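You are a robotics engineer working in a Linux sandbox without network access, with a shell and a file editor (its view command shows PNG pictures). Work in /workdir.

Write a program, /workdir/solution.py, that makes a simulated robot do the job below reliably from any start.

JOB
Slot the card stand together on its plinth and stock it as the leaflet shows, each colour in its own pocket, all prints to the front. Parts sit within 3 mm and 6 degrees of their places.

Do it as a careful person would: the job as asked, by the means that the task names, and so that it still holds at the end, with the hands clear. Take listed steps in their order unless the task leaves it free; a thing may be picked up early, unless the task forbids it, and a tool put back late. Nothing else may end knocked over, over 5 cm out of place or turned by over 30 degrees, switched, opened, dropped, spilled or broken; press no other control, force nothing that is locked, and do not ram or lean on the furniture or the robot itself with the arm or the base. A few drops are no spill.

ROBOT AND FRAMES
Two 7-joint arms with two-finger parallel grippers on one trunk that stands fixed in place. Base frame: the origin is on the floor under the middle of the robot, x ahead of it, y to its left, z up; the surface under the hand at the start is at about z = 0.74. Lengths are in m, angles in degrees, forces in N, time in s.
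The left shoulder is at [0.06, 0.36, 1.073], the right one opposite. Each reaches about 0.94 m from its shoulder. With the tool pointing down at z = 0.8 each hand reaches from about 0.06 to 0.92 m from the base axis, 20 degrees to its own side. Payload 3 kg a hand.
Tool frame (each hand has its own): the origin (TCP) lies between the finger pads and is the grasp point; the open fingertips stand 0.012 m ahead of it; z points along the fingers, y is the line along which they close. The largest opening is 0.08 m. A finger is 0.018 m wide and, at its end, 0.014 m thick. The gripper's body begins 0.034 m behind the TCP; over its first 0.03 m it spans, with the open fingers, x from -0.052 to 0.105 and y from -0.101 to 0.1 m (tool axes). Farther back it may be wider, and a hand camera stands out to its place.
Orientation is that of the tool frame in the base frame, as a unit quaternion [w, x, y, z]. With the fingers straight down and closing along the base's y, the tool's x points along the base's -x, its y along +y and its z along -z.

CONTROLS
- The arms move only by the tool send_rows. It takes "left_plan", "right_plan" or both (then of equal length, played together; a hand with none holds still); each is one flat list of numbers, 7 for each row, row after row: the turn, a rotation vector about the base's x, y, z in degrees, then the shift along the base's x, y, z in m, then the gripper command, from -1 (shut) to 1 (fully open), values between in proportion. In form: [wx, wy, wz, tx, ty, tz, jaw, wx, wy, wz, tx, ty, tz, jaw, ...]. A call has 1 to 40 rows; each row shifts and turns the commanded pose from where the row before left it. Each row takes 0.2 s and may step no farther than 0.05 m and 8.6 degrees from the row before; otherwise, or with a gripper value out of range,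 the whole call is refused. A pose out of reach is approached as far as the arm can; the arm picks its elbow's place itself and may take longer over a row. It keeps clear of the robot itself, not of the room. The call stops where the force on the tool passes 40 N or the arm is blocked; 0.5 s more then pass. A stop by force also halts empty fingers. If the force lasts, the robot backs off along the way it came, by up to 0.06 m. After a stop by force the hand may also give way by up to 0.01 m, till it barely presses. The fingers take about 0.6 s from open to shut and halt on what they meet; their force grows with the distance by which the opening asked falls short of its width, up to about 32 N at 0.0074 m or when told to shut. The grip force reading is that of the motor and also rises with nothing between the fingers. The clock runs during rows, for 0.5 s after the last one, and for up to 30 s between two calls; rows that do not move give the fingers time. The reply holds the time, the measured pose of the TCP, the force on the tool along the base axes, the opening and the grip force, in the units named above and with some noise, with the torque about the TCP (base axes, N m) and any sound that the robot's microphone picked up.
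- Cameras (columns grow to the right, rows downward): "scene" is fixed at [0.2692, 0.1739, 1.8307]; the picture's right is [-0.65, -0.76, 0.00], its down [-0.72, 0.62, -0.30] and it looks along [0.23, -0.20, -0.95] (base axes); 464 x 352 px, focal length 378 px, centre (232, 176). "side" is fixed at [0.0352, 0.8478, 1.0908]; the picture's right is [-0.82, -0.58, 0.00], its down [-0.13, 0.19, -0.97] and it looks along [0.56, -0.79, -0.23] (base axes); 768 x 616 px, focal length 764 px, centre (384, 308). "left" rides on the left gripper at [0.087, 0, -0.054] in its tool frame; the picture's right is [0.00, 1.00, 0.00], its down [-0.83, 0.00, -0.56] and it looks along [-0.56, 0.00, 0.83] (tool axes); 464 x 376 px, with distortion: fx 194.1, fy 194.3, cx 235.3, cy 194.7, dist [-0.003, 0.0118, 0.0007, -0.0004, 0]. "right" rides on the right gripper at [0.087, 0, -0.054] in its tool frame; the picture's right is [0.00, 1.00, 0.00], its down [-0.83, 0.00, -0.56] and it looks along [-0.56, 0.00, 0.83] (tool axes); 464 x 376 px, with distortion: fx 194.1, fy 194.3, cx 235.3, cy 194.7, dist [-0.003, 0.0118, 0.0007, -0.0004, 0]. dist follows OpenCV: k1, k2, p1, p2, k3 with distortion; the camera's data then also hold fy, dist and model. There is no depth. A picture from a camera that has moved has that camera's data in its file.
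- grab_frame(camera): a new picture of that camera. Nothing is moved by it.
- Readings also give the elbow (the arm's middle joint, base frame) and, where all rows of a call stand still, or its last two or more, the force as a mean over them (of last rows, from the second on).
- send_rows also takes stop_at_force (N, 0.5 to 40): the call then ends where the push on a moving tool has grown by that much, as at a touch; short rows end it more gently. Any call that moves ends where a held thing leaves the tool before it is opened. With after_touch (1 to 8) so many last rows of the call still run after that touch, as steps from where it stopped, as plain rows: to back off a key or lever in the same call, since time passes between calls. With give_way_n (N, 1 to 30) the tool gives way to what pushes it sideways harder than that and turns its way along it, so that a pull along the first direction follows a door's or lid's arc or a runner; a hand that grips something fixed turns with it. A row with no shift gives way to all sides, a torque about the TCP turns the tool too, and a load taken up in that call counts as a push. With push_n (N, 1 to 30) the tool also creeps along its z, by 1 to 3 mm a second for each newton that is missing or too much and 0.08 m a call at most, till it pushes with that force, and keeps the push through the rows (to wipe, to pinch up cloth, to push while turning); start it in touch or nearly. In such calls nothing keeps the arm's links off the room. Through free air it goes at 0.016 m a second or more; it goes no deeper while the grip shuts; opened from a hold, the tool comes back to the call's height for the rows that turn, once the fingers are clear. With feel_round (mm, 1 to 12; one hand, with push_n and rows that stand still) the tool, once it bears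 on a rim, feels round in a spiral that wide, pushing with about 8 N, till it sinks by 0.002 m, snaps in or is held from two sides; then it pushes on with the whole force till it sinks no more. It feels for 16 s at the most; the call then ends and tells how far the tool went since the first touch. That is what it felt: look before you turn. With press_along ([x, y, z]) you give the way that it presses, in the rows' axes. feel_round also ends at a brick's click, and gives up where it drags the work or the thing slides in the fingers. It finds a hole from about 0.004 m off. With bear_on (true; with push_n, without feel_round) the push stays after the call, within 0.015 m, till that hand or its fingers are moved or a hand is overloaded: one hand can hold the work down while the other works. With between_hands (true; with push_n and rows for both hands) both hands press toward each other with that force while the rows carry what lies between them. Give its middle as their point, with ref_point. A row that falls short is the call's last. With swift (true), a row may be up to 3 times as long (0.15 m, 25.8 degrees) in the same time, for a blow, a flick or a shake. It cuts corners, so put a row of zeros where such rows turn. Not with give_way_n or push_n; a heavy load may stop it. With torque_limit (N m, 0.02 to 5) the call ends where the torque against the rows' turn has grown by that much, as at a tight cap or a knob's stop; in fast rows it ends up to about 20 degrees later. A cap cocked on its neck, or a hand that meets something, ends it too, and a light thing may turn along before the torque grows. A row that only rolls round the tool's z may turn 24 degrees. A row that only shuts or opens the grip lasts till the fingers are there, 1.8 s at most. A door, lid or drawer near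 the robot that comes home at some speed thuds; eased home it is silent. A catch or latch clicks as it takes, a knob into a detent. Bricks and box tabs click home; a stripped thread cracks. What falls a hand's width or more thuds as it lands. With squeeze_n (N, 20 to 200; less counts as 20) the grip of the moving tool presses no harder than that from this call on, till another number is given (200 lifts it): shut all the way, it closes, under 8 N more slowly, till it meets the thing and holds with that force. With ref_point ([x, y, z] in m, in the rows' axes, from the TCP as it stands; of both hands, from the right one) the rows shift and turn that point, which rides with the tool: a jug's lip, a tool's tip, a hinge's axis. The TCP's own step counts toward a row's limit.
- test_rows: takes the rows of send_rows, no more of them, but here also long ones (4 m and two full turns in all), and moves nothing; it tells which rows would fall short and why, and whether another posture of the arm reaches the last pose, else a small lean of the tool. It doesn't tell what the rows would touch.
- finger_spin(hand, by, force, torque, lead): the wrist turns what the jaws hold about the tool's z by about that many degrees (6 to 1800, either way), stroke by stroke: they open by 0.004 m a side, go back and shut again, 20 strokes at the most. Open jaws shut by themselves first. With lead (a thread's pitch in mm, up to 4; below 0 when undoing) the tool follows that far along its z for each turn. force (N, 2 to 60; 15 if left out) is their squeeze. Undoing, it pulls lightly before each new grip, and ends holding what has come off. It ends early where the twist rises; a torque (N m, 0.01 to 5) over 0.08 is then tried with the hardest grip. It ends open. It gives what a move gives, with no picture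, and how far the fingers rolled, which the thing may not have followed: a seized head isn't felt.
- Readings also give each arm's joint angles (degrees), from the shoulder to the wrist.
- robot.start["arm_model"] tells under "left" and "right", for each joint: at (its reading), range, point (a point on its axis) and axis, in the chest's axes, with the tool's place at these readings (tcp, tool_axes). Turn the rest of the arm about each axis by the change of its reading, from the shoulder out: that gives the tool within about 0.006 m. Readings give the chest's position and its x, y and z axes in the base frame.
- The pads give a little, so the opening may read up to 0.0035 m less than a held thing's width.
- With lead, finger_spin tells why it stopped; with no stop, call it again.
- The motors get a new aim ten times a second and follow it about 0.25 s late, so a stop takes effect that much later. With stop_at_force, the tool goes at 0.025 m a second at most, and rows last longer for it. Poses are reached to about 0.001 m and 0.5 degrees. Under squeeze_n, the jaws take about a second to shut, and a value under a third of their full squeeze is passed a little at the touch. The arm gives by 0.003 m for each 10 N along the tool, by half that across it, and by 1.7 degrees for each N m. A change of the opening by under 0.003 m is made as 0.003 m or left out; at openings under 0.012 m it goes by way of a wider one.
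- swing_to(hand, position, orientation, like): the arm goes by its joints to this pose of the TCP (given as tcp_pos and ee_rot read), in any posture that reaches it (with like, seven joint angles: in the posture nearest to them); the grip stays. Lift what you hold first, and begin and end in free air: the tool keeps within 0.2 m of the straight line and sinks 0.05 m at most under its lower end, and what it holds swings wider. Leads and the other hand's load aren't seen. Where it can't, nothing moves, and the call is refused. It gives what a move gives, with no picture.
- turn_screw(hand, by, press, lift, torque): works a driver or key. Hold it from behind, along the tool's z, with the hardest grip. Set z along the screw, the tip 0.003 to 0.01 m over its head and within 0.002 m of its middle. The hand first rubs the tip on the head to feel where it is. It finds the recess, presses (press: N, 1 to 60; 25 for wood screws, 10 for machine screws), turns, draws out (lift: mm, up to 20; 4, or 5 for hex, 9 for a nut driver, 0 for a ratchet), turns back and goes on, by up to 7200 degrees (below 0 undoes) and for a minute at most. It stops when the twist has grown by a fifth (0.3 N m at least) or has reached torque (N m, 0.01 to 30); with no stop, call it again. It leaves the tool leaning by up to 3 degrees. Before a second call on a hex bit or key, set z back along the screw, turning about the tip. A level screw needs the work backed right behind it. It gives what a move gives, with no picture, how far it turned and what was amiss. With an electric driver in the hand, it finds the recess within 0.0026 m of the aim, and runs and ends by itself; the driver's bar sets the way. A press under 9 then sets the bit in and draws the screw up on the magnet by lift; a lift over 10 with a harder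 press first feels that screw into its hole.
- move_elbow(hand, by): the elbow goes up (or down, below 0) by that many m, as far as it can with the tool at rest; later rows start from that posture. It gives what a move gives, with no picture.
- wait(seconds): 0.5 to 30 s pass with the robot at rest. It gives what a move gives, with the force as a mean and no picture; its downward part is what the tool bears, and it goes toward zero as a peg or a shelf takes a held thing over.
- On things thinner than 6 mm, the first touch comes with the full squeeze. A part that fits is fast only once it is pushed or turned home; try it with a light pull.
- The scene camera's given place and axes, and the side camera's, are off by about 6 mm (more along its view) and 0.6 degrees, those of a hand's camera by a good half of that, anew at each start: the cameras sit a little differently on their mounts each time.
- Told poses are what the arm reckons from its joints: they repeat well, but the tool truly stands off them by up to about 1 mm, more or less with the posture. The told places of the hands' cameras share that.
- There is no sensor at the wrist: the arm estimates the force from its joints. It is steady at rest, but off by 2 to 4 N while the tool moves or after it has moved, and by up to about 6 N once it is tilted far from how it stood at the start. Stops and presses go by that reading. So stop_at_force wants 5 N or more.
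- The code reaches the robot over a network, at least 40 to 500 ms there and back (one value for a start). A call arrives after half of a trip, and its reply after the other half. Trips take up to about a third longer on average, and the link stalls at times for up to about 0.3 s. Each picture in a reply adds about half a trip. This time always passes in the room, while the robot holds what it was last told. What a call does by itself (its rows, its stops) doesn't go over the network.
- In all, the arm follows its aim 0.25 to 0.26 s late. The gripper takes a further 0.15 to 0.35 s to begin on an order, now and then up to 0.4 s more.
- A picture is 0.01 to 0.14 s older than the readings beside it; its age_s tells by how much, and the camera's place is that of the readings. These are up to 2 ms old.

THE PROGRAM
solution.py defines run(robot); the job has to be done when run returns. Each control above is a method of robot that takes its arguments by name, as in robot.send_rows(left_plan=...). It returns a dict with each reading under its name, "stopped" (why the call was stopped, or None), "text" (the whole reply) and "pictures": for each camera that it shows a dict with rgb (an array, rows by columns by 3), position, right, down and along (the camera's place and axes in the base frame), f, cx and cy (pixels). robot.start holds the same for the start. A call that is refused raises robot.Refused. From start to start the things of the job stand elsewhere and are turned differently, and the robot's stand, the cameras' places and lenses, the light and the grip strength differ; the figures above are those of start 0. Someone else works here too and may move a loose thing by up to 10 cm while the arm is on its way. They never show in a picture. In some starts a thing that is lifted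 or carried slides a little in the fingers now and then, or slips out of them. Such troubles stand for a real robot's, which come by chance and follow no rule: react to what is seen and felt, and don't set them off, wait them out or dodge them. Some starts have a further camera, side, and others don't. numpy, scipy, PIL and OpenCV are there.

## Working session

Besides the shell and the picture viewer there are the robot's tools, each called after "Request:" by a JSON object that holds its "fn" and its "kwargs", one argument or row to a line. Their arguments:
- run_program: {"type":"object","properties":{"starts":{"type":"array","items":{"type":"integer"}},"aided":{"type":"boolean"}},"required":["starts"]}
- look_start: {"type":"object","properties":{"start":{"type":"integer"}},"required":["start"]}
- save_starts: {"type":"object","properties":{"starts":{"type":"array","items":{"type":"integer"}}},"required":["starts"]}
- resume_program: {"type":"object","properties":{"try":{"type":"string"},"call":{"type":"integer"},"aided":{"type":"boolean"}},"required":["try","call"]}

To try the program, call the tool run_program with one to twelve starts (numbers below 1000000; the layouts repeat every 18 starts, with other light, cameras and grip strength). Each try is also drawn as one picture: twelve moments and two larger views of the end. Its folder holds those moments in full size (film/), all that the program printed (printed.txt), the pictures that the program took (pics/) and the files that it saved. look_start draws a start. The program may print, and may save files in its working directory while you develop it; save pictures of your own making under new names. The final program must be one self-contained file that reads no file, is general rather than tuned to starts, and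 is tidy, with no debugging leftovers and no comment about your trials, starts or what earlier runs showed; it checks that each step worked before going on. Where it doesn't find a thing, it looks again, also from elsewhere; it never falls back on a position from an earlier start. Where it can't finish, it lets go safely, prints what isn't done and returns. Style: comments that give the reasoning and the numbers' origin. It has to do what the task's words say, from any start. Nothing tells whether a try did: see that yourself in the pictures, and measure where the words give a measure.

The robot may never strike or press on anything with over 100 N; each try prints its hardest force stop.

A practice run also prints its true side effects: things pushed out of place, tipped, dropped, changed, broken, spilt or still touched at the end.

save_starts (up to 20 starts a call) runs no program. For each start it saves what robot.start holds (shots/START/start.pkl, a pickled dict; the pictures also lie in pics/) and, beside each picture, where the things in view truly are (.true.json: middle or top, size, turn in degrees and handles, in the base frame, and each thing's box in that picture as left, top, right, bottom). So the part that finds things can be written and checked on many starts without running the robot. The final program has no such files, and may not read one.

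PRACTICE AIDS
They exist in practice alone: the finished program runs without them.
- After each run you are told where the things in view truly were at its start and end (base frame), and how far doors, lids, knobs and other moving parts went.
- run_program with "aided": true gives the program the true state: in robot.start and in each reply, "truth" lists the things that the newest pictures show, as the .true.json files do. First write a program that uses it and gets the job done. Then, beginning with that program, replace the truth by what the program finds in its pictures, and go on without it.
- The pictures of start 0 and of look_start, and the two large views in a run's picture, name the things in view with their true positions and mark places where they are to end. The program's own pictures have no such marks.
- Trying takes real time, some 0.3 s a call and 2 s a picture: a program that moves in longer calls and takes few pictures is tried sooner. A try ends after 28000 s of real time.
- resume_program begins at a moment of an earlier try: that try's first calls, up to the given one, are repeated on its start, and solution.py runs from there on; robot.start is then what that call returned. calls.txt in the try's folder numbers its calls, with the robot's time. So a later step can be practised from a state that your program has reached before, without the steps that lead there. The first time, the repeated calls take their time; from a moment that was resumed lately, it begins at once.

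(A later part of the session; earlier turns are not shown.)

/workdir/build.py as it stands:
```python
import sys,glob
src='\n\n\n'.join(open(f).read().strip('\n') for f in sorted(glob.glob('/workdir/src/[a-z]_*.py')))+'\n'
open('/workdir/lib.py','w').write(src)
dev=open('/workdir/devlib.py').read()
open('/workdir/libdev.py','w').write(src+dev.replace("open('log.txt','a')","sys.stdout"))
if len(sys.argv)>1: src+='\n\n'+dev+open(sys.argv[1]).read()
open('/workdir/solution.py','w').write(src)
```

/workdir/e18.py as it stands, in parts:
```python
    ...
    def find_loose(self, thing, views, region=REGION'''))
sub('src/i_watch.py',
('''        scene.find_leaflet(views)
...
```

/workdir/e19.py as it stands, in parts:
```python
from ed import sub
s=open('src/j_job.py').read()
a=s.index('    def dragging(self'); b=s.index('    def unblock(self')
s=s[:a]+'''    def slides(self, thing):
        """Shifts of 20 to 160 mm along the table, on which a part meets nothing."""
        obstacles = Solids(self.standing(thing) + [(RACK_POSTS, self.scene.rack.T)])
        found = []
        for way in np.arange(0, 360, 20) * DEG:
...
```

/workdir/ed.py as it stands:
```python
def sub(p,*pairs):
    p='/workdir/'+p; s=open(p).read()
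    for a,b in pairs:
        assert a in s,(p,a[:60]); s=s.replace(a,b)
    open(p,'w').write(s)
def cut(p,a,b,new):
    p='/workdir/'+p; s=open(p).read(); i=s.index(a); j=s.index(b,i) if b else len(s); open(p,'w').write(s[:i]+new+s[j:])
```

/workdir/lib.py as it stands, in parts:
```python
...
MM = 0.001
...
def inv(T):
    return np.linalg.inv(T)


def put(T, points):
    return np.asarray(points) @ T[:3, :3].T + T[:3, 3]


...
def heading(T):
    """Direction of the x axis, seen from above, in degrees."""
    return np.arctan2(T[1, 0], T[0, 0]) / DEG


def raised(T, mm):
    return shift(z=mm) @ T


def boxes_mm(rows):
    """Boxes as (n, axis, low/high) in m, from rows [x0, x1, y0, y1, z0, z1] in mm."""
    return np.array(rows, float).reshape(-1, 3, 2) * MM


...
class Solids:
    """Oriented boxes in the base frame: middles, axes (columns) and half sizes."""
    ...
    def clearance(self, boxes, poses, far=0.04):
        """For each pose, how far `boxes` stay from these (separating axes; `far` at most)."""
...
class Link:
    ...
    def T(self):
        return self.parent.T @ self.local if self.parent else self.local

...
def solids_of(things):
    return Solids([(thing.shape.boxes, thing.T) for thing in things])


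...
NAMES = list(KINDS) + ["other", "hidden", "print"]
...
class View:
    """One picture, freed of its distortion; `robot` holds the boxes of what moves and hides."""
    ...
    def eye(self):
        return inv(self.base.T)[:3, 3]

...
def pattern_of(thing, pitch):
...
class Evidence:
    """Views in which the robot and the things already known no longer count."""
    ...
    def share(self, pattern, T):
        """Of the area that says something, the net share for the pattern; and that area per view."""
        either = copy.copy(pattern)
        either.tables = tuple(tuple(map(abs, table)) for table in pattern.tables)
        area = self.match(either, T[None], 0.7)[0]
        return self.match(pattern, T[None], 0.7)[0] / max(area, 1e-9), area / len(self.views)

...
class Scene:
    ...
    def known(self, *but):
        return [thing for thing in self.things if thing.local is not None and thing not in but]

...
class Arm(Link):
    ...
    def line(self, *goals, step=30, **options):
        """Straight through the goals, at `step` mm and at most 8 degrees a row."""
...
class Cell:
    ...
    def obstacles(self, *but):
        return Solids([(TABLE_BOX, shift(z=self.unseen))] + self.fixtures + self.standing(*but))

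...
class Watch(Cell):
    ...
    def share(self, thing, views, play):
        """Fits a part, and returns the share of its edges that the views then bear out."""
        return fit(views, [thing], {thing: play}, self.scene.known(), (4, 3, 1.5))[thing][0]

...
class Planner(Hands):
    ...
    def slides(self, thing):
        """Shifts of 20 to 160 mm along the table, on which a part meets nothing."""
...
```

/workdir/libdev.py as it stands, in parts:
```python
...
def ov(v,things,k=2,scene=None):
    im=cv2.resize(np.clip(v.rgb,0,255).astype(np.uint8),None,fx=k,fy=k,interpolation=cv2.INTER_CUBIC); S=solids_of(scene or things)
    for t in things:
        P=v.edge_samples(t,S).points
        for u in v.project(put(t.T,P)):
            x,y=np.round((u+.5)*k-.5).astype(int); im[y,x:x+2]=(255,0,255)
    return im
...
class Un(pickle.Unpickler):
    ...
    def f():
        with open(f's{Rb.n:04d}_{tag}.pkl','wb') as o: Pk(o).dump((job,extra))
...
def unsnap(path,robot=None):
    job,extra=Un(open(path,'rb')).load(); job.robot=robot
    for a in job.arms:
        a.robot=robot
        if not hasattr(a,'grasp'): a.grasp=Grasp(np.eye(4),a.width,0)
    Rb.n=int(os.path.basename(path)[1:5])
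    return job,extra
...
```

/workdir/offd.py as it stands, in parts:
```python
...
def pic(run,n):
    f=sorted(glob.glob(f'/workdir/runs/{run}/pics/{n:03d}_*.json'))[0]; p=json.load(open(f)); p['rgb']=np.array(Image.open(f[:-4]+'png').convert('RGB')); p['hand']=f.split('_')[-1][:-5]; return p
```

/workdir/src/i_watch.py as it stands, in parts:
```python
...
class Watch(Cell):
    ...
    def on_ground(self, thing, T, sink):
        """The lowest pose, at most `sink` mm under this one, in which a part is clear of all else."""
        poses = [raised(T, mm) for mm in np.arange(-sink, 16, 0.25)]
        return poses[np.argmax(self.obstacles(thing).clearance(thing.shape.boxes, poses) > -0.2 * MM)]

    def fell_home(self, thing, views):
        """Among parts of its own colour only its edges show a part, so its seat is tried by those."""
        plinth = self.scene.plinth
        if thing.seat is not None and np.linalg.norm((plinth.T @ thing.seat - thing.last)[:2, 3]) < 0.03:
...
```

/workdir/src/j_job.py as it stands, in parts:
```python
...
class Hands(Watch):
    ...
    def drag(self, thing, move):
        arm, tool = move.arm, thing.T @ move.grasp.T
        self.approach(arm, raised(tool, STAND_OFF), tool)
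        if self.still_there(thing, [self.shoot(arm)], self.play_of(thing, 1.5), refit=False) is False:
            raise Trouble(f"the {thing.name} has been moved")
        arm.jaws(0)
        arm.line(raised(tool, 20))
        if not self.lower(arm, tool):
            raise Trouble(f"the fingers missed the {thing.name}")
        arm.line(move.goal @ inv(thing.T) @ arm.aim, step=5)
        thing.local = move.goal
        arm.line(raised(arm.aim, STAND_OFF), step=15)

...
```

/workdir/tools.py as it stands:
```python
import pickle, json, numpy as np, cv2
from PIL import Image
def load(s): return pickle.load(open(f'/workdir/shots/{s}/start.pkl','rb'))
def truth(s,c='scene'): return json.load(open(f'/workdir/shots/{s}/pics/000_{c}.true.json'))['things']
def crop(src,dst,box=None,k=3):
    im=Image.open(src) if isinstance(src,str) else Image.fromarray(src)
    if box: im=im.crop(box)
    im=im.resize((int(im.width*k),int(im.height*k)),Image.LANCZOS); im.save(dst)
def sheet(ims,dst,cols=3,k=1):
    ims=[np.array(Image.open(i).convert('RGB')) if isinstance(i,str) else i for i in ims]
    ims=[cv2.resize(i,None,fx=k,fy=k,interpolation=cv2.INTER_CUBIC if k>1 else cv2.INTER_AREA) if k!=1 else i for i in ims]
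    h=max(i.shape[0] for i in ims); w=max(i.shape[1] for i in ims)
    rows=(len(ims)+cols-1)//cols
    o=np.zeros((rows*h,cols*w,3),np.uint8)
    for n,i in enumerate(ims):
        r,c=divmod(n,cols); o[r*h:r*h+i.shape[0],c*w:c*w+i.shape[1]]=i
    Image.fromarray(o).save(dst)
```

```bash
cd /workdir; sed -n '/^\[290\]   SEARCH/,/DRAG board/p' runs/041_start85/log.txt | grep -v swing | cut -c1-170; ls runs/041_start85/*.pkl; cat vo.py; cat offd.py
```

```text
[290]   SEARCH board 2
[291]    send_ l 2  t 543.6 [638.1  59.9 925.7] F [3.9, 0.0, 0.4] gap 60.3 
[294]    send_ r 4  t 550.1 [213.3  86.2 907.1] F [0.0, -1.8, 1.0] gap 80.1 
[300]     fit 3 board 2:0.83/236 | board 2[ 0.7  -0.21 -2.37 -0.94 -0.6   0.29]
[300]    FIND board 2 True (array([690.08,  58.15, 746.38]), array([ 0.01,  1.  , -0.04]))
[300]     fit 3 board 2:0.81/236 | board 2[-0.07  0.11 -0.05  0.02  0.03  0.05]
[300]     fit 3 board 2:0.76/255 | board 2[ 4.56 -0.    1.02  0.    0.38  0.  ]
[300]     fit 3 board 2:0.76/255 | board 2[ 4.56 -0.    1.02  0.    0.38  0.  ]
[300]     contrast 0.12
[300]     contrast 0.0
[300]     contrast 0.0
[300]     contrast 0.12
[300]   inspect board 2 left
[305]    send_ l 1  t 572.4 [676.5  89.3 878.5] F [0.9, -0.2, 0.3] gap 80.1 
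[308]     fit 2 board 2:0.39/284 | board 2[ 1.19 -0.   -2.43  0.    0.57  0.  ]
[308]   SEARCH board 2
[309]    send_ l 1  t 577.6 [625.4  45.1 892.7] F [1.7, -1.1, 0.0] gap 80.1 
[318]     fit 3 board 2:0.90/234 | board 2[ 0.3  -0.57 -1.41 -0.43  0.64  0.43]
[318]    FIND board 2 True (array([690.13,  57.02, 748.28]), array([ 0.  , -0.99, -0.11]))
[318]     fit 3 board 2:0.79/234 | board 2[ 0.05 -0.47 -0.59  0.87 -0.02 -0.21]
[318]     fit 3 board 2:0.53/269 | board 2[ 0.28  0.   -0.89 -0.    0.08 -0.  ]
[318]     fit 3 board 2:0.53/269 | board 2[ 0.28  0.   -0.89 -0.    0.08 -0.  ]
[318]     contrast 0.11
[318]     contrast 0.0
[318]     contrast 0.0
[318]     contrast 0.11
[323]    send_ l 1  t 607.7 [691.5  59.3 881.2] F [-0.4, 1.3, 1.1] gap 80.1 
[326]     fit 2 board 2:0.84/266 | board 2[-2.76  2.35 -0.35  1.36  0.24 -0.24]
[326]     fit 2 board 2:0.83/266 | board 2[-0.    0.01 -0.    0.01  0.   -0.  ]
[326]     fit 2 board 2:0.76/268 | board 2[-0.05 -0.   -0.4   0.   -0.04  0.  ]
[326]     fit 2 board 2:0.76/268 | board 2[-0.05 -0.   -0.4   0.   -0.04  0.  ]
[326]     contrast 0.02
[326]     contrast 0.01
[326]     contrast 0.01
[326]     contrast 0.02
[326]   DRAG board 2 left [-6.95 39.39  0.  ]
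runs/041_start85/s0174_about.pkl
runs/041_start85/s0180_i_cheek2.pkl
runs/041_start85/s0203_about.pkl
runs/041_start85/s0211_i_cheek2.pkl
runs/041_start85/s0234_about.pkl
runs/041_start85/s0238_i_cheek2.pkl
runs/041_start85/s0243_i_cheek2.pkl
runs/041_start85/s0269_about.pkl
runs/041_start85/s0276_i_cheek2.pkl
runs/041_start85/s0278_i_board2.pkl
runs/041_start85/s0300_about.pkl
runs/041_start85/s0318_about.pkl
runs/041_start85/s0326_i_board2.pkl
runs/041_start85/s0332_after.pkl
# vo.py run:call[:k] ... -> crops round the snapshot's part in all its views, with overlay
from offd import *
import glob,sys
L.note=lambda *a:None
rows=[]
for a in sys.argv[1:]:
    run,call,*k=a.split(':'); k=int(k[0]) if k else 3
    f=sorted(glob.glob(f'runs/{run}/s{int(call):04d}_[mi]_*.pkl'))[0]; J,V=unsnap(f); S=J.scene
    t=[x for x in S.things if tag(x)==f.split('_')[-1][:-4]][0]; ims=[]
    for v in V[:2]:
        c=((v.project(put(t.T,t.shape.middle))+.5)*k).astype(int)
        im=np.pad(ov(v,[t],k,S.known()),((300,300),(300,300),(0,0))); c=np.clip(c,0,np.array(v.size)*k); ims.append(im[c[1]+150:c[1]+450,c[0]+100:c[0]+500])
    rows.append(np.hstack(ims+[0*ims[0]]*(2-len(ims))))
cv2.imwrite('v/a.png',np.vstack(rows)[...,::-1])
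import libdev as L
from libdev import *
from tools import *
import glob
def pic(run,n):
    f=sorted(glob.glob(f'/workdir/runs/{run}/pics/{n:03d}_*.json'))[0]; p=json.load(open(f)); p['rgb']=np.array(Image.open(f[:-4]+'png').convert('RGB')); p['hand']=f.split('_')[-1][:-5]; return p
```

```bash
cd /workdir; cat > t90.py <<'EOF'
from offd import *
L.note=lambda *a:None
J,V=unsnap('runs/041_start85/s0326_i_board2.pkl'); S=J.scene; t=S.boards[1]
print('mid',put(t.T,t.shape.middle)*1e3,t.T[2,:3])
print('leaflet',S.leaflet.T[:3,3],heading(S.leaflet.T))
for o in S.known(t):
    c=solids_of([o]).clearance(t.shape.boxes,t.T)[0]
    if c<.02: print(o.name,c*1e3)
J2,V2=unsnap('runs/041_start85/s0318_about.pkl')
ims=[ov(v,[t],2,S.known()) for v in V]
t2=J2.scene.boards[1]; t2.local=t.T
ims2=[ov(v,[t2],2,J2.scene.known()) for v in V2[:2]]
cv2.imwrite('v/a.png',np.vstack([np.hstack(ims),np.hstack(ims2)])[...,::-1])
EOF
python t90.py
```

```text
mid [690.69  59.7  755.12] [ 0.  1. -0.]
leaflet [0.73 0.05 0.74] -87.01603465732649
leaflet -0.5119888524495464
```

View /workdir/v/a.png

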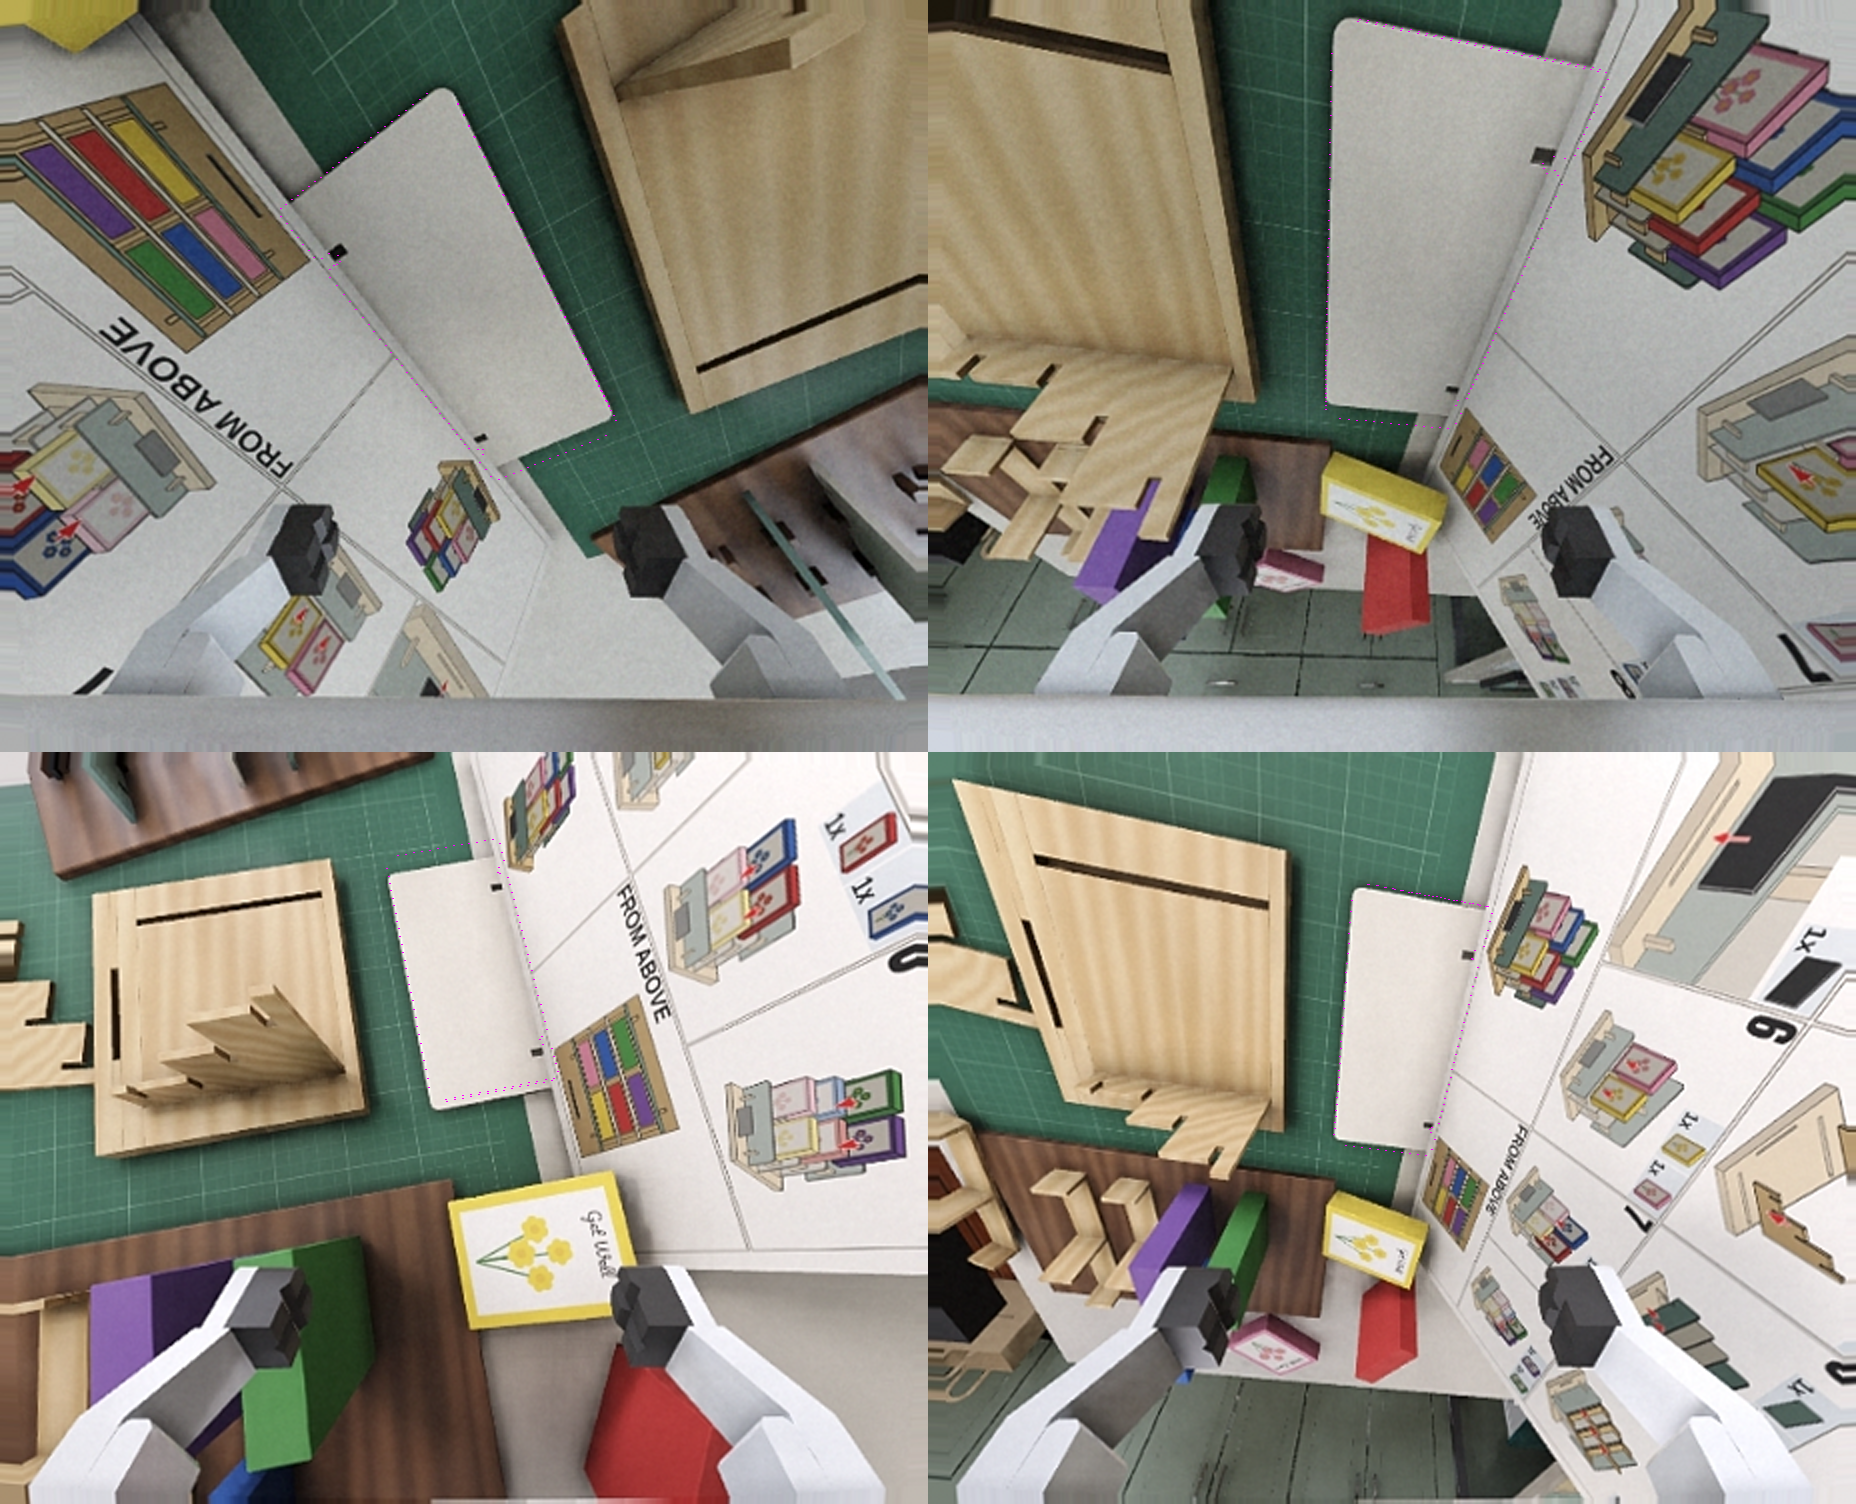

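```bash
cd /workdir; cat > e20.py <<'EOF'
from ed import *
sub('src/i_watch.py',('''        """The lowest pose, at most `sink` mm under this one, in which a part is clear of all else."""
        poses = [raised(T, mm) for mm in np.arange(-sink, 16, 0.25)]
        return poses[np.argmax(self.obstacles(thing).clearance(thing.shape.boxes, poses) > -0.2 * MM)]
''','''        """The lowest pose, at most `sink` mm under this one, in which a part is clear of all else.
        Its outer 3 mm do not count, as they often touch what stopped it; under the leaflet it can slide."""
        shape, poses = thing.shape, [raised(T, mm) for mm in np.arange(-sink, 16, 0.25)]
        rim = 3 * MM * (abs(T[2, :3]) < 0.2) * (shape.high - shape.low > 10 * MM)
        core = np.clip(shape.boxes, (shape.low + rim)[:, None], (shape.high - rim)[:, None])
        return poses[np.argmax(self.obstacles(thing, self.scene.leaflet).clearance(core, poses) > -0.2 * MM)]
'''))
sub('src/j_job.py',('''        arm.line(move.goal @ inv(thing.T) @ arm.aim, step=5)
''','''        pressed = raised(arm.aim, -3.5)  # by the arm's give, that is some 12 N
        arm.line(pressed, move.goal @ inv(thing.T) @ pressed, step=5)
'''))
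EOF
python e20.py; python build.py x9.py
```

```text
(no output)
```

Request:
{"fn": "resume_program", "kwargs": {
  "try": "038_start85",
  "call": 164
}}

```text
start 85: the program ran to its end; ended at 640 s after 179 calls; force stops 0; side effects: none; picture: runs/042_start85/film.png
truly, at the start (base frame, m): card stand plinth middle [0.516, 0.065, 0.748], turned -90.0 degrees; price sign middle [0.387, 0.319, 0.77], turned -77.0 degrees; low cross board middle [0.431, 0.329, 0.777], turned -77.0 degrees; cross board middle [0.475, 0.339, 0.792], turned -77.0 degrees; cross board middle [0.519, 0.349, 0.792], turned -77.0 degrees; tall cross board middle [0.563, 0.359, 0.797], turned -77.0 degrees; stepped cheek middle [0.607, 0.369, 0.802], turned -77.0 degrees; stepped cheek middle [0.65, 0.378, 0.802], turned -77.0 degrees; pocket shelf middle [0.304, -0.164, 0.774], turned -97.0 degrees; pocket shelf middle [0.404, -0.21, 0.778], turned -90.0 degrees; pocket shelf middle [0.463, -0.21, 0.778], turned -90.0 degrees; note card pack middle [0.598, -0.399, 0.752], turned -133.0 degrees; note card pack middle [0.701, -0.143, 0.768], turned -89.0 degrees; note card pack middle [0.522, -0.266, 0.798], turned -90.0 degrees; note card pack middle [0.733, -0.25, 0.79], turned 60.0 degrees; note card pack middle [0.578, -0.154, 0.798], turned -90.0 degrees
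truly, at the end (base frame, m): card stand plinth middle [0.516, 0.065, 0.748], turned -90.0 degrees; price sign middle [0.387, 0.319, 0.77], turned -77.0 degrees; low cross board middle [0.431, 0.329, 0.777], turned -77.0 degrees; cross board middle [0.678, 0.058, 0.742], turned -89.0 degrees; cross board middle [0.519, 0.349, 0.792], turned -77.0 degrees; tall cross board middle [0.563, 0.359, 0.797], turned -77.0 degrees; stepped cheek middle [0.527, -0.005, 0.799], turned 0.0 degrees; stepped cheek middle [0.377, 0.047, 0.742], turned -95.0 degrees; pocket shelf middle [0.304, -0.164, 0.774], turned -97.0 degrees; pocket shelf middle [0.404, -0.21, 0.778], turned -90.0 degrees; pocket shelf middle [0.463, -0.21, 0.778], turned -90.0 degrees; note card pack middle [0.618, -0.434, 0.752], turned -133.0 degrees; note card pack middle [0.701, -0.143, 0.767], turned -89.0 degrees; note card pack middle [0.522, -0.266, 0.798], turned -90.0 degrees; note card pack middle [0.733, -0.25, 0.79], turned 60.0 degrees; note card pack middle [0.578, -0.154, 0.798], turned -90.0 degrees
```

```bash
cd /workdir; grep -A7 "  DRAG \|DRAGGED\|FIND" runs/042_start85/log.txt | grep -v "fit \|swing\|contrast\|^--" | cut -c1-150 | tail -75
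```

```text
[174]    FIND cheek 2 True (array([649.55, 380.08, 803.72]), array([-0.,  0.,  1.]))
[174]   inspect cheek 2 left
[177]    send_ l 1  t 322.6 [711.7 371.6 933.8] F [-1.6, 0.3, -0.2] gap 80.1 
[203]    FIND cheek 2 True (array([369.2 ,  84.9 , 743.96]), array([ 1.  , -0.01,  0.01]))
[203]   inspect cheek 2 left
[211]   DRAG cheek 2 right [  6.95 -39.39   0.  ]
[216]    send_ r 1  t 398.4 [351.1  72.1 812.1] F [-0.9, 0.2, 1.2] gap 80.1 
[218]    send_ r 1  t 400.3 [351.1  72.  812.3] F [-1.0, 0.1, 1.2] gap 0.0 
[227] DRAGGED cheek 2 [  8.19 -39.18   0.04] off [ 0.04 -0.09  1.21  0.25  0.   -0.01]
[227]   inspect cheek 2 left
[249]    FIND board 2 True (array([473.96, 339.88, 791.07]), array([ 0.01, -0.  ,  1.  ]))
[259]    FIND board 2 True (array([472.65, 341.65, 790.3 ]), array([-0.02, -0.01,  1.  ]))
[289]    FIND board 2 True (array([691.01,  58.02, 745.4 ]), array([0.02, 1.  , 0.02]))
[298]   DRAG board 2 left [-6.95 39.39  0.  ]
[301]    send_ l 1  t 549.2 [685.2  52.7 811.3] F [-0.2, 0.7, 2.4] gap 0.0 
[302]    send_ l 2  t 550.2 [685.5  52.9 776.7] F [1.3, -0.7, 1.3] gap 0.0 
[303]    send_ l 14 {'stop_at_force': 9} t 553.7 [685.8  52.5 756.9] F [1.2, -0.4, 2.0] gap 0.0 stopped in row 14 (left hand): the force on the tool c
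[304]    send_ l 9  t 556.2 [679.5  90.9 756.9] F [1.2, -2.6, 7.1] gap 0.0 
[305]    send_ l 4  t 557.8 [678.3  92.4 808.6] F [0.2, 0.8, 2.1] gap 0.0 
[310] DRAGGED board 2 [-5.99 37.91  0.01] off [ 1.11  0.02 -0.92  0.01  0.52 -0.  ]
[310]   inspect board 2 left
[314]   DRAG board 2 left [ -6.95 -39.39   0.  ]
[317]    send_ l 1  t 581.2 [677.8  91.1 811.3] F [0.9, -0.1, 0.6] gap 0.0 
[318]    send_ l 2  t 582.2 [678.2  90.8 777.1] F [0.4, 0.7, 1.2] gap 0.0 
[319]    send_ l 14 {'stop_at_force': 9} t 585.6 [678.1  90.7 756.8] F [-1.8, 1.3, 7.5] gap 0.0 stopped in row 14 (left hand): the force on the tool c
[320]    send_ l 10  t 588.3 [673.1  52.9 756.8] F [0.2, 2.1, 7.2] gap 0.0 
[321]    send_ l 4  t 589.8 [671.2  51.5 807.9] F [-0.5, -0.3, 0.2] gap 0.0 
[327] DRAGGED board 2 [ -5.07 -37.2    0.03] off [-2.06  0.02 -1.93 -0.   -0.11 -0.  ]
[327]   inspect pink pack right
[331]     writing pink pack 1 -0.0
[331]     writing pink pack -1 0.22
[331]   LABEL pink pack True 0 -0.0
[331]   DRAG pink pack right [ 20.   -34.64   0.  ]
[334]    send_ r 1  t 616.3 [ 597.7 -400.   830.5] F [-0.3, -1.9, 1.6] gap 0.0 
[335]    send_ r 2  t 617.4 [ 598.  -399.5  796. ] F [0.4, 0.3, 0.2] gap 0.0 
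[336]    send_ r 14 {'stop_at_force': 9} t 620.8 [ 598.4 -399.7  776.1] F [-0.2, -0.7, 0.2] gap 0.0 stopped in row 14 (right hand): the force on the t
[337]    send_ r 10  t 623.5 [ 619.4 -433.9  775.8] F [0.3, -0.5, 8.1] gap 0.0 
[338]    send_ r 4  t 625.0 [ 618.  -434.3  827.3] F [0.5, -1.0, -1.1] gap 0.0 
[343] DRAGGED pink pack [ 20.07 -33.94  -0.92] off [-0.56  0.92 -0.43  1.57  0.75 -2.11]
```

```bash
cd /workdir; sed -n '/^\[227\] DRAGGED/,/^\[27[0-9]\]   pick/p' runs/042_start85/log.txt | grep -v "swing\|send_" | cut -c1-250 | head -60
```

```text
[227] DRAGGED cheek 2 [  8.19 -39.18   0.04] off [ 0.04 -0.09  1.21  0.25  0.   -0.01]
[227]   inspect cheek 2 left
[234]     fit 2 cheek 2:0.82/254 | cheek 2[ 0.01 -1.02 -0.32 -0.19  0.01 -0.  ]
[234]     fit 2 cheek 2:0.95/255 | cheek 2[ 0.86 -0.02 -0.08  0.18  0.29  0.32]
[234]     fit 2 cheek 2:0.80/254 | cheek 2[ 0.01  0.05  0.02  0.02  0.01 -0.  ]
[234]     fit 2 cheek 2:0.83/255 | cheek 2[ 0.01 -0.   -0.02  0.    0.01 -0.  ]
[234] NODRAG
[234]   inspect board 2 left
[236]     fit 1 board 2:0.96/113 | board 2[-0.23 -0.22 -0.02  0.02 -0.08 -0.01]
[236]   SEARCH base rack
[243]     fit 3 rack:0.81/428 price sign:0.95/57 board 1:0.99/144 board 2:0.95/183 board 3:0.98/171 board 4:0.99/199 | rack[-0.39  0.13  0.    0.   -0.   -0.01]
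[243]     fit 3 rack:0.72/430 price sign:0.95/57 board 1:0.99/142 board 2:0.95/182 board 3:0.96/171 board 4:0.99/199 | rack[ 0.33 -0.42  0.    0.    0.    0.21]
[243]     fit 3 rack:0.72/430 price sign:0.95/57 board 1:0.99/142 board 2:0.95/182 board 3:0.96/171 board 4:0.99/199 | rack[ 0.33 -4.42  0.    0.    0.    0.21]
[243]     fit 3 rack:0.72/430 price sign:0.95/57 board 1:0.99/142 board 2:0.95/181 board 3:0.96/171 board 4:0.99/199 | rack[0.33 3.58 0.   0.   0.   0.21]
[243]   SEARCH board 2
[249]     fit 3 board 2:0.96/222 | board 2[-1.67 -1.59  3.9   0.7   0.65  0.23]
[249]    FIND board 2 True (array([473.96, 339.88, 791.07]), array([ 0.01, -0.  ,  1.  ]))
[249]     fit 3 board 2:0.96/222 | board 2[-0.05 -0.01  0.02 -0.   -0.01  0.  ]
[249]     fit 3 board 2:0.94/235 | board 2[-0.34 -0.21 -0.    0.   -0.    0.07]
[249]     fit 3 board 2:0.94/235 | board 2[-0.34 -0.21 -0.    0.   -0.    0.07]
[249]     contrast 0.15
[249]     contrast 0.02
[249]     contrast 0.02
[249]     contrast 0.15
[253]     fit 2 board 2:0.95/240 | board 2[ 0.23  0.14 -0.   -0.    0.   -0.08]
[253]   SEARCH board 2
[259]     fit 3 board 2:0.96/262 | board 2[6.69 4.82 4.08 1.36 0.09 0.01]
[259]    FIND board 2 True (array([472.65, 341.65, 790.3 ]), array([-0.02, -0.01,  1.  ]))
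[259]     fit 3 board 2:0.96/262 | board 2[ 0.09  0.07  0.04  0.04  0.01 -0.  ]
[259]     fit 3 board 2:0.99/276 | board 2[ 2.47  1.29 -0.   -0.    0.    0.25]
[259]     fit 3 board 2:0.99/276 | board 2[ 2.47  1.29 -0.   -0.    0.    0.25]
[259]     contrast 0.15
[259]     contrast 0.03
[259]     contrast 0.03
[259]     contrast 0.15
[265]     fit 2 board 2:0.74/278 | board 2[-0.92  0.9  -0.02 -0.   -0.01  0.26]
[265]     fit 2 board 2:0.98/270 | board 2[ 0.17 -0.33 -0.95  0.18  0.04 -0.2 ]
[265]     fit 2 board 2:0.71/273 | board 2[ 0.04 -0.09 -0.02 -0.   -0.01  0.01]
[265]     fit 2 board 2:0.71/273 | board 2[ 0.04 -0.09 -0.02 -0.   -0.01  0.01]
[265]     contrast 0.4
[265]     contrast 0.01
[265]     contrast 0.01
[265]     contrast 0.4
[265]   pick board 2 left cost 1.1 w 5 open 23 at [ 0.  0. 77.] dir [ 0.  0. -1.] lean [-0. -0. -1.]
[269]     fit 1 board 2:1.00/112 | board 2[ 0.   -1.11  0.    0.   -0.   -0.27]
[269]     fit 3 board 2:0.76/389 | board 2[ 0.35 -1.15 -0.02  0.    0.   -0.3 ]
[279]   SEARCH board 2
[289]     fit 3 board 2:0.92/205 | board 2[-1.25 -7.27 -2.2  -6.74  0.66  1.27]
[289]    FIND board 2 True (array([691.01,  58.02, 745.4 ]), array([0.02, 1.  , 0.02]))
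[289]     fit 3 board 2:0.91/200 | board 2[-0.01 -0.02 -0.01 -0.04  0.    0.01]
[289]     fit 3 board 2:0.81/192 | board 2[ 0.23  0.01  1.45 -0.01 -0.24  0.01]
[289]     fit 3 board 2:0.88/206 | board 2[ 0.96 -0.    0.1  -0.   -0.2  -0.  ]
[289]     contrast 0.4
[289]     contrast 0.0
[289]     contrast 0.0
[289]     contrast 0.4
[289]   inspect board 2 left
[298]     fit 2 board 2:0.65/245 | board 2[-1.62 -0.    0.61 -0.    0.08  0.  ]
[298]     fit 2 board 2:0.70/246 | board 2[-0.07  0.54 -0.11 -0.98 -0.19 -0.12]
[298]     fit 2 board 2:0.99/220 | board 2[ 0.19  0.01 -0.29 -0.01 -0.31 -0.  ]
```

```bash
cd /workdir; ls runs/042_start85/*.pkl; cat > t90.py <<'EOF'
from offd import *
L.note=lambda *a:None
J,V=unsnap('runs/042_start85/s0234_i_cheek2.pkl'); S=J.scene; t=S.cheeks[1]
print('mid',put(t.T,t.shape.middle)*1e3,t.T[2,:3])
for o in S.known(t):
    c=solids_of([o]).clearance(t.shape.boxes,t.T)[0]
    if c<.02: print(o.name,c*1e3)
sl=J.slides(t); print(len(sl)); print(np.array([s[:2,3] for s in sl])*1e3)
EOF
python t90.py | head -40; grep -n "KINDS" -A45 src/d_sight.py | head -120
```

```text
runs/042_start85/s0174_about.pkl
runs/042_start85/s0180_i_cheek2.pkl
runs/042_start85/s0203_about.pkl
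runs/042_start85/s0211_i_cheek2.pkl
runs/042_start85/s0227_i_cheek2.pkl
runs/042_start85/s0234_i_cheek2.pkl
runs/042_start85/s0243_about.pkl
runs/042_start85/s0249_about.pkl
runs/042_start85/s0259_about.pkl
runs/042_start85/s0265_i_board2.pkl
runs/042_start85/s0289_about.pkl
runs/042_start85/s0298_i_board2.pkl
runs/042_start85/s0310_i_board2.pkl
runs/042_start85/s0314_i_board2.pkl
runs/042_start85/s0327_i_board2.pkl
runs/042_start85/s0331_i_pinkpack.pkl
runs/042_start85/s0343_after.pkl
runs/042_start85/s0343_i_pinkpack.pkl
mid [377.22  47.55 742.34] [1. 0. 0.]
plinth 0.8489859200625366
3
[[  3.47 -19.7 ]
 [  6.95 -39.39]
 [ 10.42 -59.09]]
36:KINDS = {"pink": (-58, -4, 0.13, 0.52, 0.22, 2), "red": (-8, 9, 0.4, 1, 0.15, 2),
37-         "yellow": (45, 68, 0.38, 1, 0.2, 2), "green": (92, 130, 0.26, 1, 0.1, 2),
38-         "blue": (205, 244, 0.26, 1, 0.08, 2), "purple": (252, 300, 0.22, 1, 0.08, 2),
39-         "wood": (30, 50, 0.18, 0.62, 0.35, 2), "pale": (28, 66, 0.09, 0.3, 0.6, 2),
40-         "brown": (8, 30, 0.1, 1, 0.16, 0.85), "mat": (135, 165, 0.24, 0.7, 0.16, 2),
41-         "teal": (110, 190, 0.1, 0.24, 0.2, 2), "white": (-60, 300, 0, 0.2, 0.33, 2),
42-         "dark": (-60, 300, 0, 1, 0, 0.33)}
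43:NAMES = list(KINDS) + ["other", "hidden", "print"]
44-HIDDEN = NAMES.index("hidden")
45-PACK_COLOURS = tuple(NAMES[:6])
46-GLEAM = 118  # the dark sign stays under this grey level even where it gleams; wood and card exceed it
47-GAMMA = 2.1  # of the cameras' grey levels, near that of sRGB
48-
49-
50-def white_of(rgb):
51-    """The colour cast: table, leaflet and fingers make near-white the commonest pale colour."""
52-    pale = rgb[::3, ::3].reshape(-1, 3)
53-    pale = pale[(pale.max(1) < 250) & (pale.min(1) > 60)]
54-    casts, cast = np.log(pale[:, ::2] / pale[:, 1:2]), np.array([0.04, -0.05])
55-    for radius in (0.2, 0.15, 0.1, 0.06, 0.04, 0.04):
56-        near = np.linalg.norm(casts - cast, axis=1) < radius
57-        cast = casts[near].mean(0) if near.any() else cast
58-    return np.exp([cast[0], 0, cast[1]])
59-
60-
61-class Mount(Link):
62-    """What all pictures of a camera share: its error against the told place, and its cast."""
63-
64-    def __init__(self):
65-        super().__init__(np.eye(4))
66-        self.casts = []
67-
68-
69-Samples = collections.namedtuple("Samples", "points at normals outline")
70-
71-
72-def beside(samples, at, normals, reach):
73-    """Which samples have one of these edge pixels within reach, running the same way."""
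74-    across, along = [np.subtract((samples.at * way).sum(1)[:, None], way @ at.T)
75-                     for way in (samples.normals, samples.normals[:, ::-1] * [1, -1])]
76-    return ((abs(across) < reach) & (abs(along) < 2.5) & (abs(samples.normals @ normals.T) > 0.8)).any(1)
77-
78-
79-class View:
80-    """One picture, freed of its distortion; `robot` holds the boxes of what moves and hides."""
81-
82-    def __init__(self, picture, mount, robot):
83-        # The told centre counts from the picture's corner, OpenCV from the first pixel's middle.
84-        self.focal = np.array([picture["f"], picture.get("fy", picture["f"])])
85-        self.centre = np.array([picture["cx"], picture["cy"]]) - 0.5
86-        K = np.r_[np.c_[np.diag(self.focal), self.centre], [[0, 0, 1]]]
87-        rgb = np.asarray(picture["rgb"], np.float32)
88-        self.size = rgb.shape[1::-1]
--
106:                for a, b, c, d, e, f in KINDS.values()]
107-        self.kinds = np.select(fits, range(len(fits)), NAMES.index("other")).astype(np.uint8)
108-        # Where the mat meets wood, the blur mixes a thin line of the green pack's hue.
109-        mat, wood = [cv2.dilate(np.uint8(self.shows(*names)), np.ones((5, 5))) > 0
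110-                     for names in (("mat", "teal"), ("wood", "pale", "brown"))]
111-        self.kinds[self.shows("green") & mat & wood] = NAMES.index("other")
112-
113-    def shows(self, *names):
114-        return np.isin(self.kinds, [NAMES.index(name) for name in names])
115-
116-    @property
117-    def eye(self):
118-        return inv(self.base.T)[:3, 3]
119-
120-    def pixels(self, points):
121-        """Where points in the camera's frame are seen."""
122-        return points[..., :2] / np.maximum(points[..., 2:], 0.01) * self.focal + self.centre
123-
124-    def project(self, points):
125-        return self.pixels(put(self.base.T, points))
126-
127-    def cover(self, solids):
128-        """Mask of the pixels that these boxes cover, and one pixel more."""
129-        mask = np.zeros(self.kinds.shape, np.uint8)
130-        for corners in put(self.base.T, solids.corners):
131-            if corners[:, 2].max() > 0.02:
132-                cv2.fillConvexPoly(mask, cv2.convexHull(self.pixels(corners).round().astype(np.int32)), 1)
133-        return cv2.dilate(mask, np.ones((3, 3))) > 0
134-
135-    def edge_samples(self, thing, solids):
136-        """Points on the thing's edges that are in sight, 4 pixels apart."""
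137-        edges, T, eye = thing.shape.edges, thing.T, self.eye
138-        ends = self.project(put(T, edges[:, :2]))
139-        run = ends[:, 1] - ends[:, 0]
140-        length = np.linalg.norm(run, axis=1)
141-        facing = (np.einsum("nfi,ni->nf", edges[:, 2:], put(inv(T), eye) - edges[:, 0]) > 0).sum(1)
142-        counts = np.clip(length / 4 - 0.3, 0, 80).astype(int) * (facing > 0)
143-        edge = np.repeat(np.arange(len(edges)), counts)
144-        share = np.concatenate([(np.arange(n) + 0.65) / (n + 0.3) for n in counts])
145-        points = edges[edge, 0] + (edges[edge, 1] - edges[edge, 0]) * share[:, None]
146-        outside = put(T, points + edges[edge, 2:].sum(1) * 0.3 * MM)
147-        at = self.project(outside)
148-        keep = (at > 8).all(1) & (at < np.array(self.size) - 9).all(1) & (put(self.base.T, outside)[:, 2] > 0.03)
149-        keep[keep] = ~solids.hide(outside[keep], eye) & ~self.robot.hide(outside[keep], eye)
150-        edge = edge[keep]
151-        return Samples(points[keep], at[keep], run[edge, ::-1] * [-1, 1] / length[edge, None], facing[edge] == 1)
```

```bash
cd /workdir; cat > t90.py <<'EOF'
from offd import *
L.note=lambda *a:None
J,V=unsnap('runs/042_start85/s0265_i_board2.pkl'); S=J.scene; t=S.boards[1]
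PAL={'pink':(255,150,200),'red':(255,0,0),'yellow':(255,255,0),'green':(0,255,0),'blue':(0,0,255),'purple':(150,0,200),'wood':(220,170,90),'pale':(240,230,170),'brown':(110,60,20),'mat':(0,110,60),'teal':(0,200,200),'white':(255,255,255),'dark':(0,0,0),'other':(128,128,128),'hidden':(60,0,60),'print':(200,200,255)}
P=np.array([PAL[n] for n in NAMES],np.uint8)
import json
fs=sorted(glob.glob('runs/042_start85/pics/*.json')); print([f.split('/')[-1] for f in fs][18:40])
EOF
python t90.py; grep -n "grab" runs/042_start85/calls.txt | sed -n 55,75p
```

```text
['275_left.json', '279_left.json', '281_left.json', '283_left.json', '285_left.json', '287_left.json', '289_left.json', '291_left.json', '293_left.json', '296_left.json', '298_left.json', '302_left.json', '306_left.json', '323_right.json', '325_right.json', '328_right.json', '335_left.json', '337_left.json', '339_left.json', '348_left.json', '350_left.json', '352_left.json']
179:179 330.4 s grab_frame
196:196 360.0 s grab_frame
198:198 363.3 s grab_frame
200:200 365.9 s grab_frame
206:206 380.4 s grab_frame
208:208 385.8 s grab_frame
214:214 398.6 s grab_frame
222:222 413.2 s grab_frame
224:224 416.4 s grab_frame
229:229 427.6 s grab_frame
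231:231 433.0 s grab_frame
233:233 436.6 s grab_frame
235:235 438.9 s grab_frame
237:237 441.5 s grab_frame
240:240 446.1 s grab_frame
242:242 449.7 s grab_frame
244:244 453.0 s grab_frame
246:246 455.3 s grab_frame
248:248 459.7 s grab_frame
250:250 462.6 s grab_frame
252:252 465.2 s grab_frame
```

```bash
cd /workdir; cat > t90.py <<'EOF'
from offd import *
L.note=lambda *a:None
J,V=unsnap('runs/042_start85/s0265_i_board2.pkl'); S=J.scene; t=S.boards[1]
PAL={'pink':(255,150,200),'red':(255,0,0),'yellow':(255,255,0),'green':(0,255,0),'blue':(0,0,255),'purple':(150,0,200),'wood':(220,170,90),'pale':(240,230,170),'brown':(110,60,20),'mat':(0,110,60),'teal':(0,200,200),'white':(255,255,255),'dark':(0,0,0),'other':(128,128,128),'hidden':(60,0,60),'print':(200,200,255)}
P=np.array([PAL[n] for n in NAMES],np.uint8)
rows=[]
for n in (233,248,250):
    p=pic('042_start85',n); v=View(p,J.left.mount,V[0].robot); v.robot=Solids([(boxes_mm([[0,1,0,1,0,1]]),np.eye(4))])
    E=Evidence([v],S.known(t,S.tray,S.rack),t.colour); print(n,E.share(pattern_of(t,7),t.T))
    rows.append(np.hstack([ov(v,[t],1,S.known()),P[v.kinds],P[E.kinds[0]]]))
cv2.imwrite('v/a.png',np.vstack(rows)[...,::-1])
EOF
python t90.py
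```

```text
233 (np.float64(-0.46589106782456785), np.float64(0.0018488089554011822))Traceback (most recent call last):
  File "/workdir/t90.py", line 8, in <module>
    p=pic('042_start85',n); v=View(p,J.left.mount,V[0].robot); v.robot=Solids([(boxes_mm([[0,1,0,1,0,1]]),np.eye(4))])
  File "/workdir/offd.py", line 6, in pic
    f=sorted(glob.glob(f'/workdir/runs/{run}/pics/{n:03d}_*.json'))[0]; p=json.load(open(f)); p['rgb']=np.array(Image.open(f[:-4]+'png').convert('RGB')); p['hand']=f.split('_')[-1][:-5]; return p
      ~~~~~~~~~~~~~~~~~~~~~~~~~~~~~~~~~~~~~~~~~~~~~~~~~~~~~~~~~~~~~^^^
IndexError: list index out of range
```

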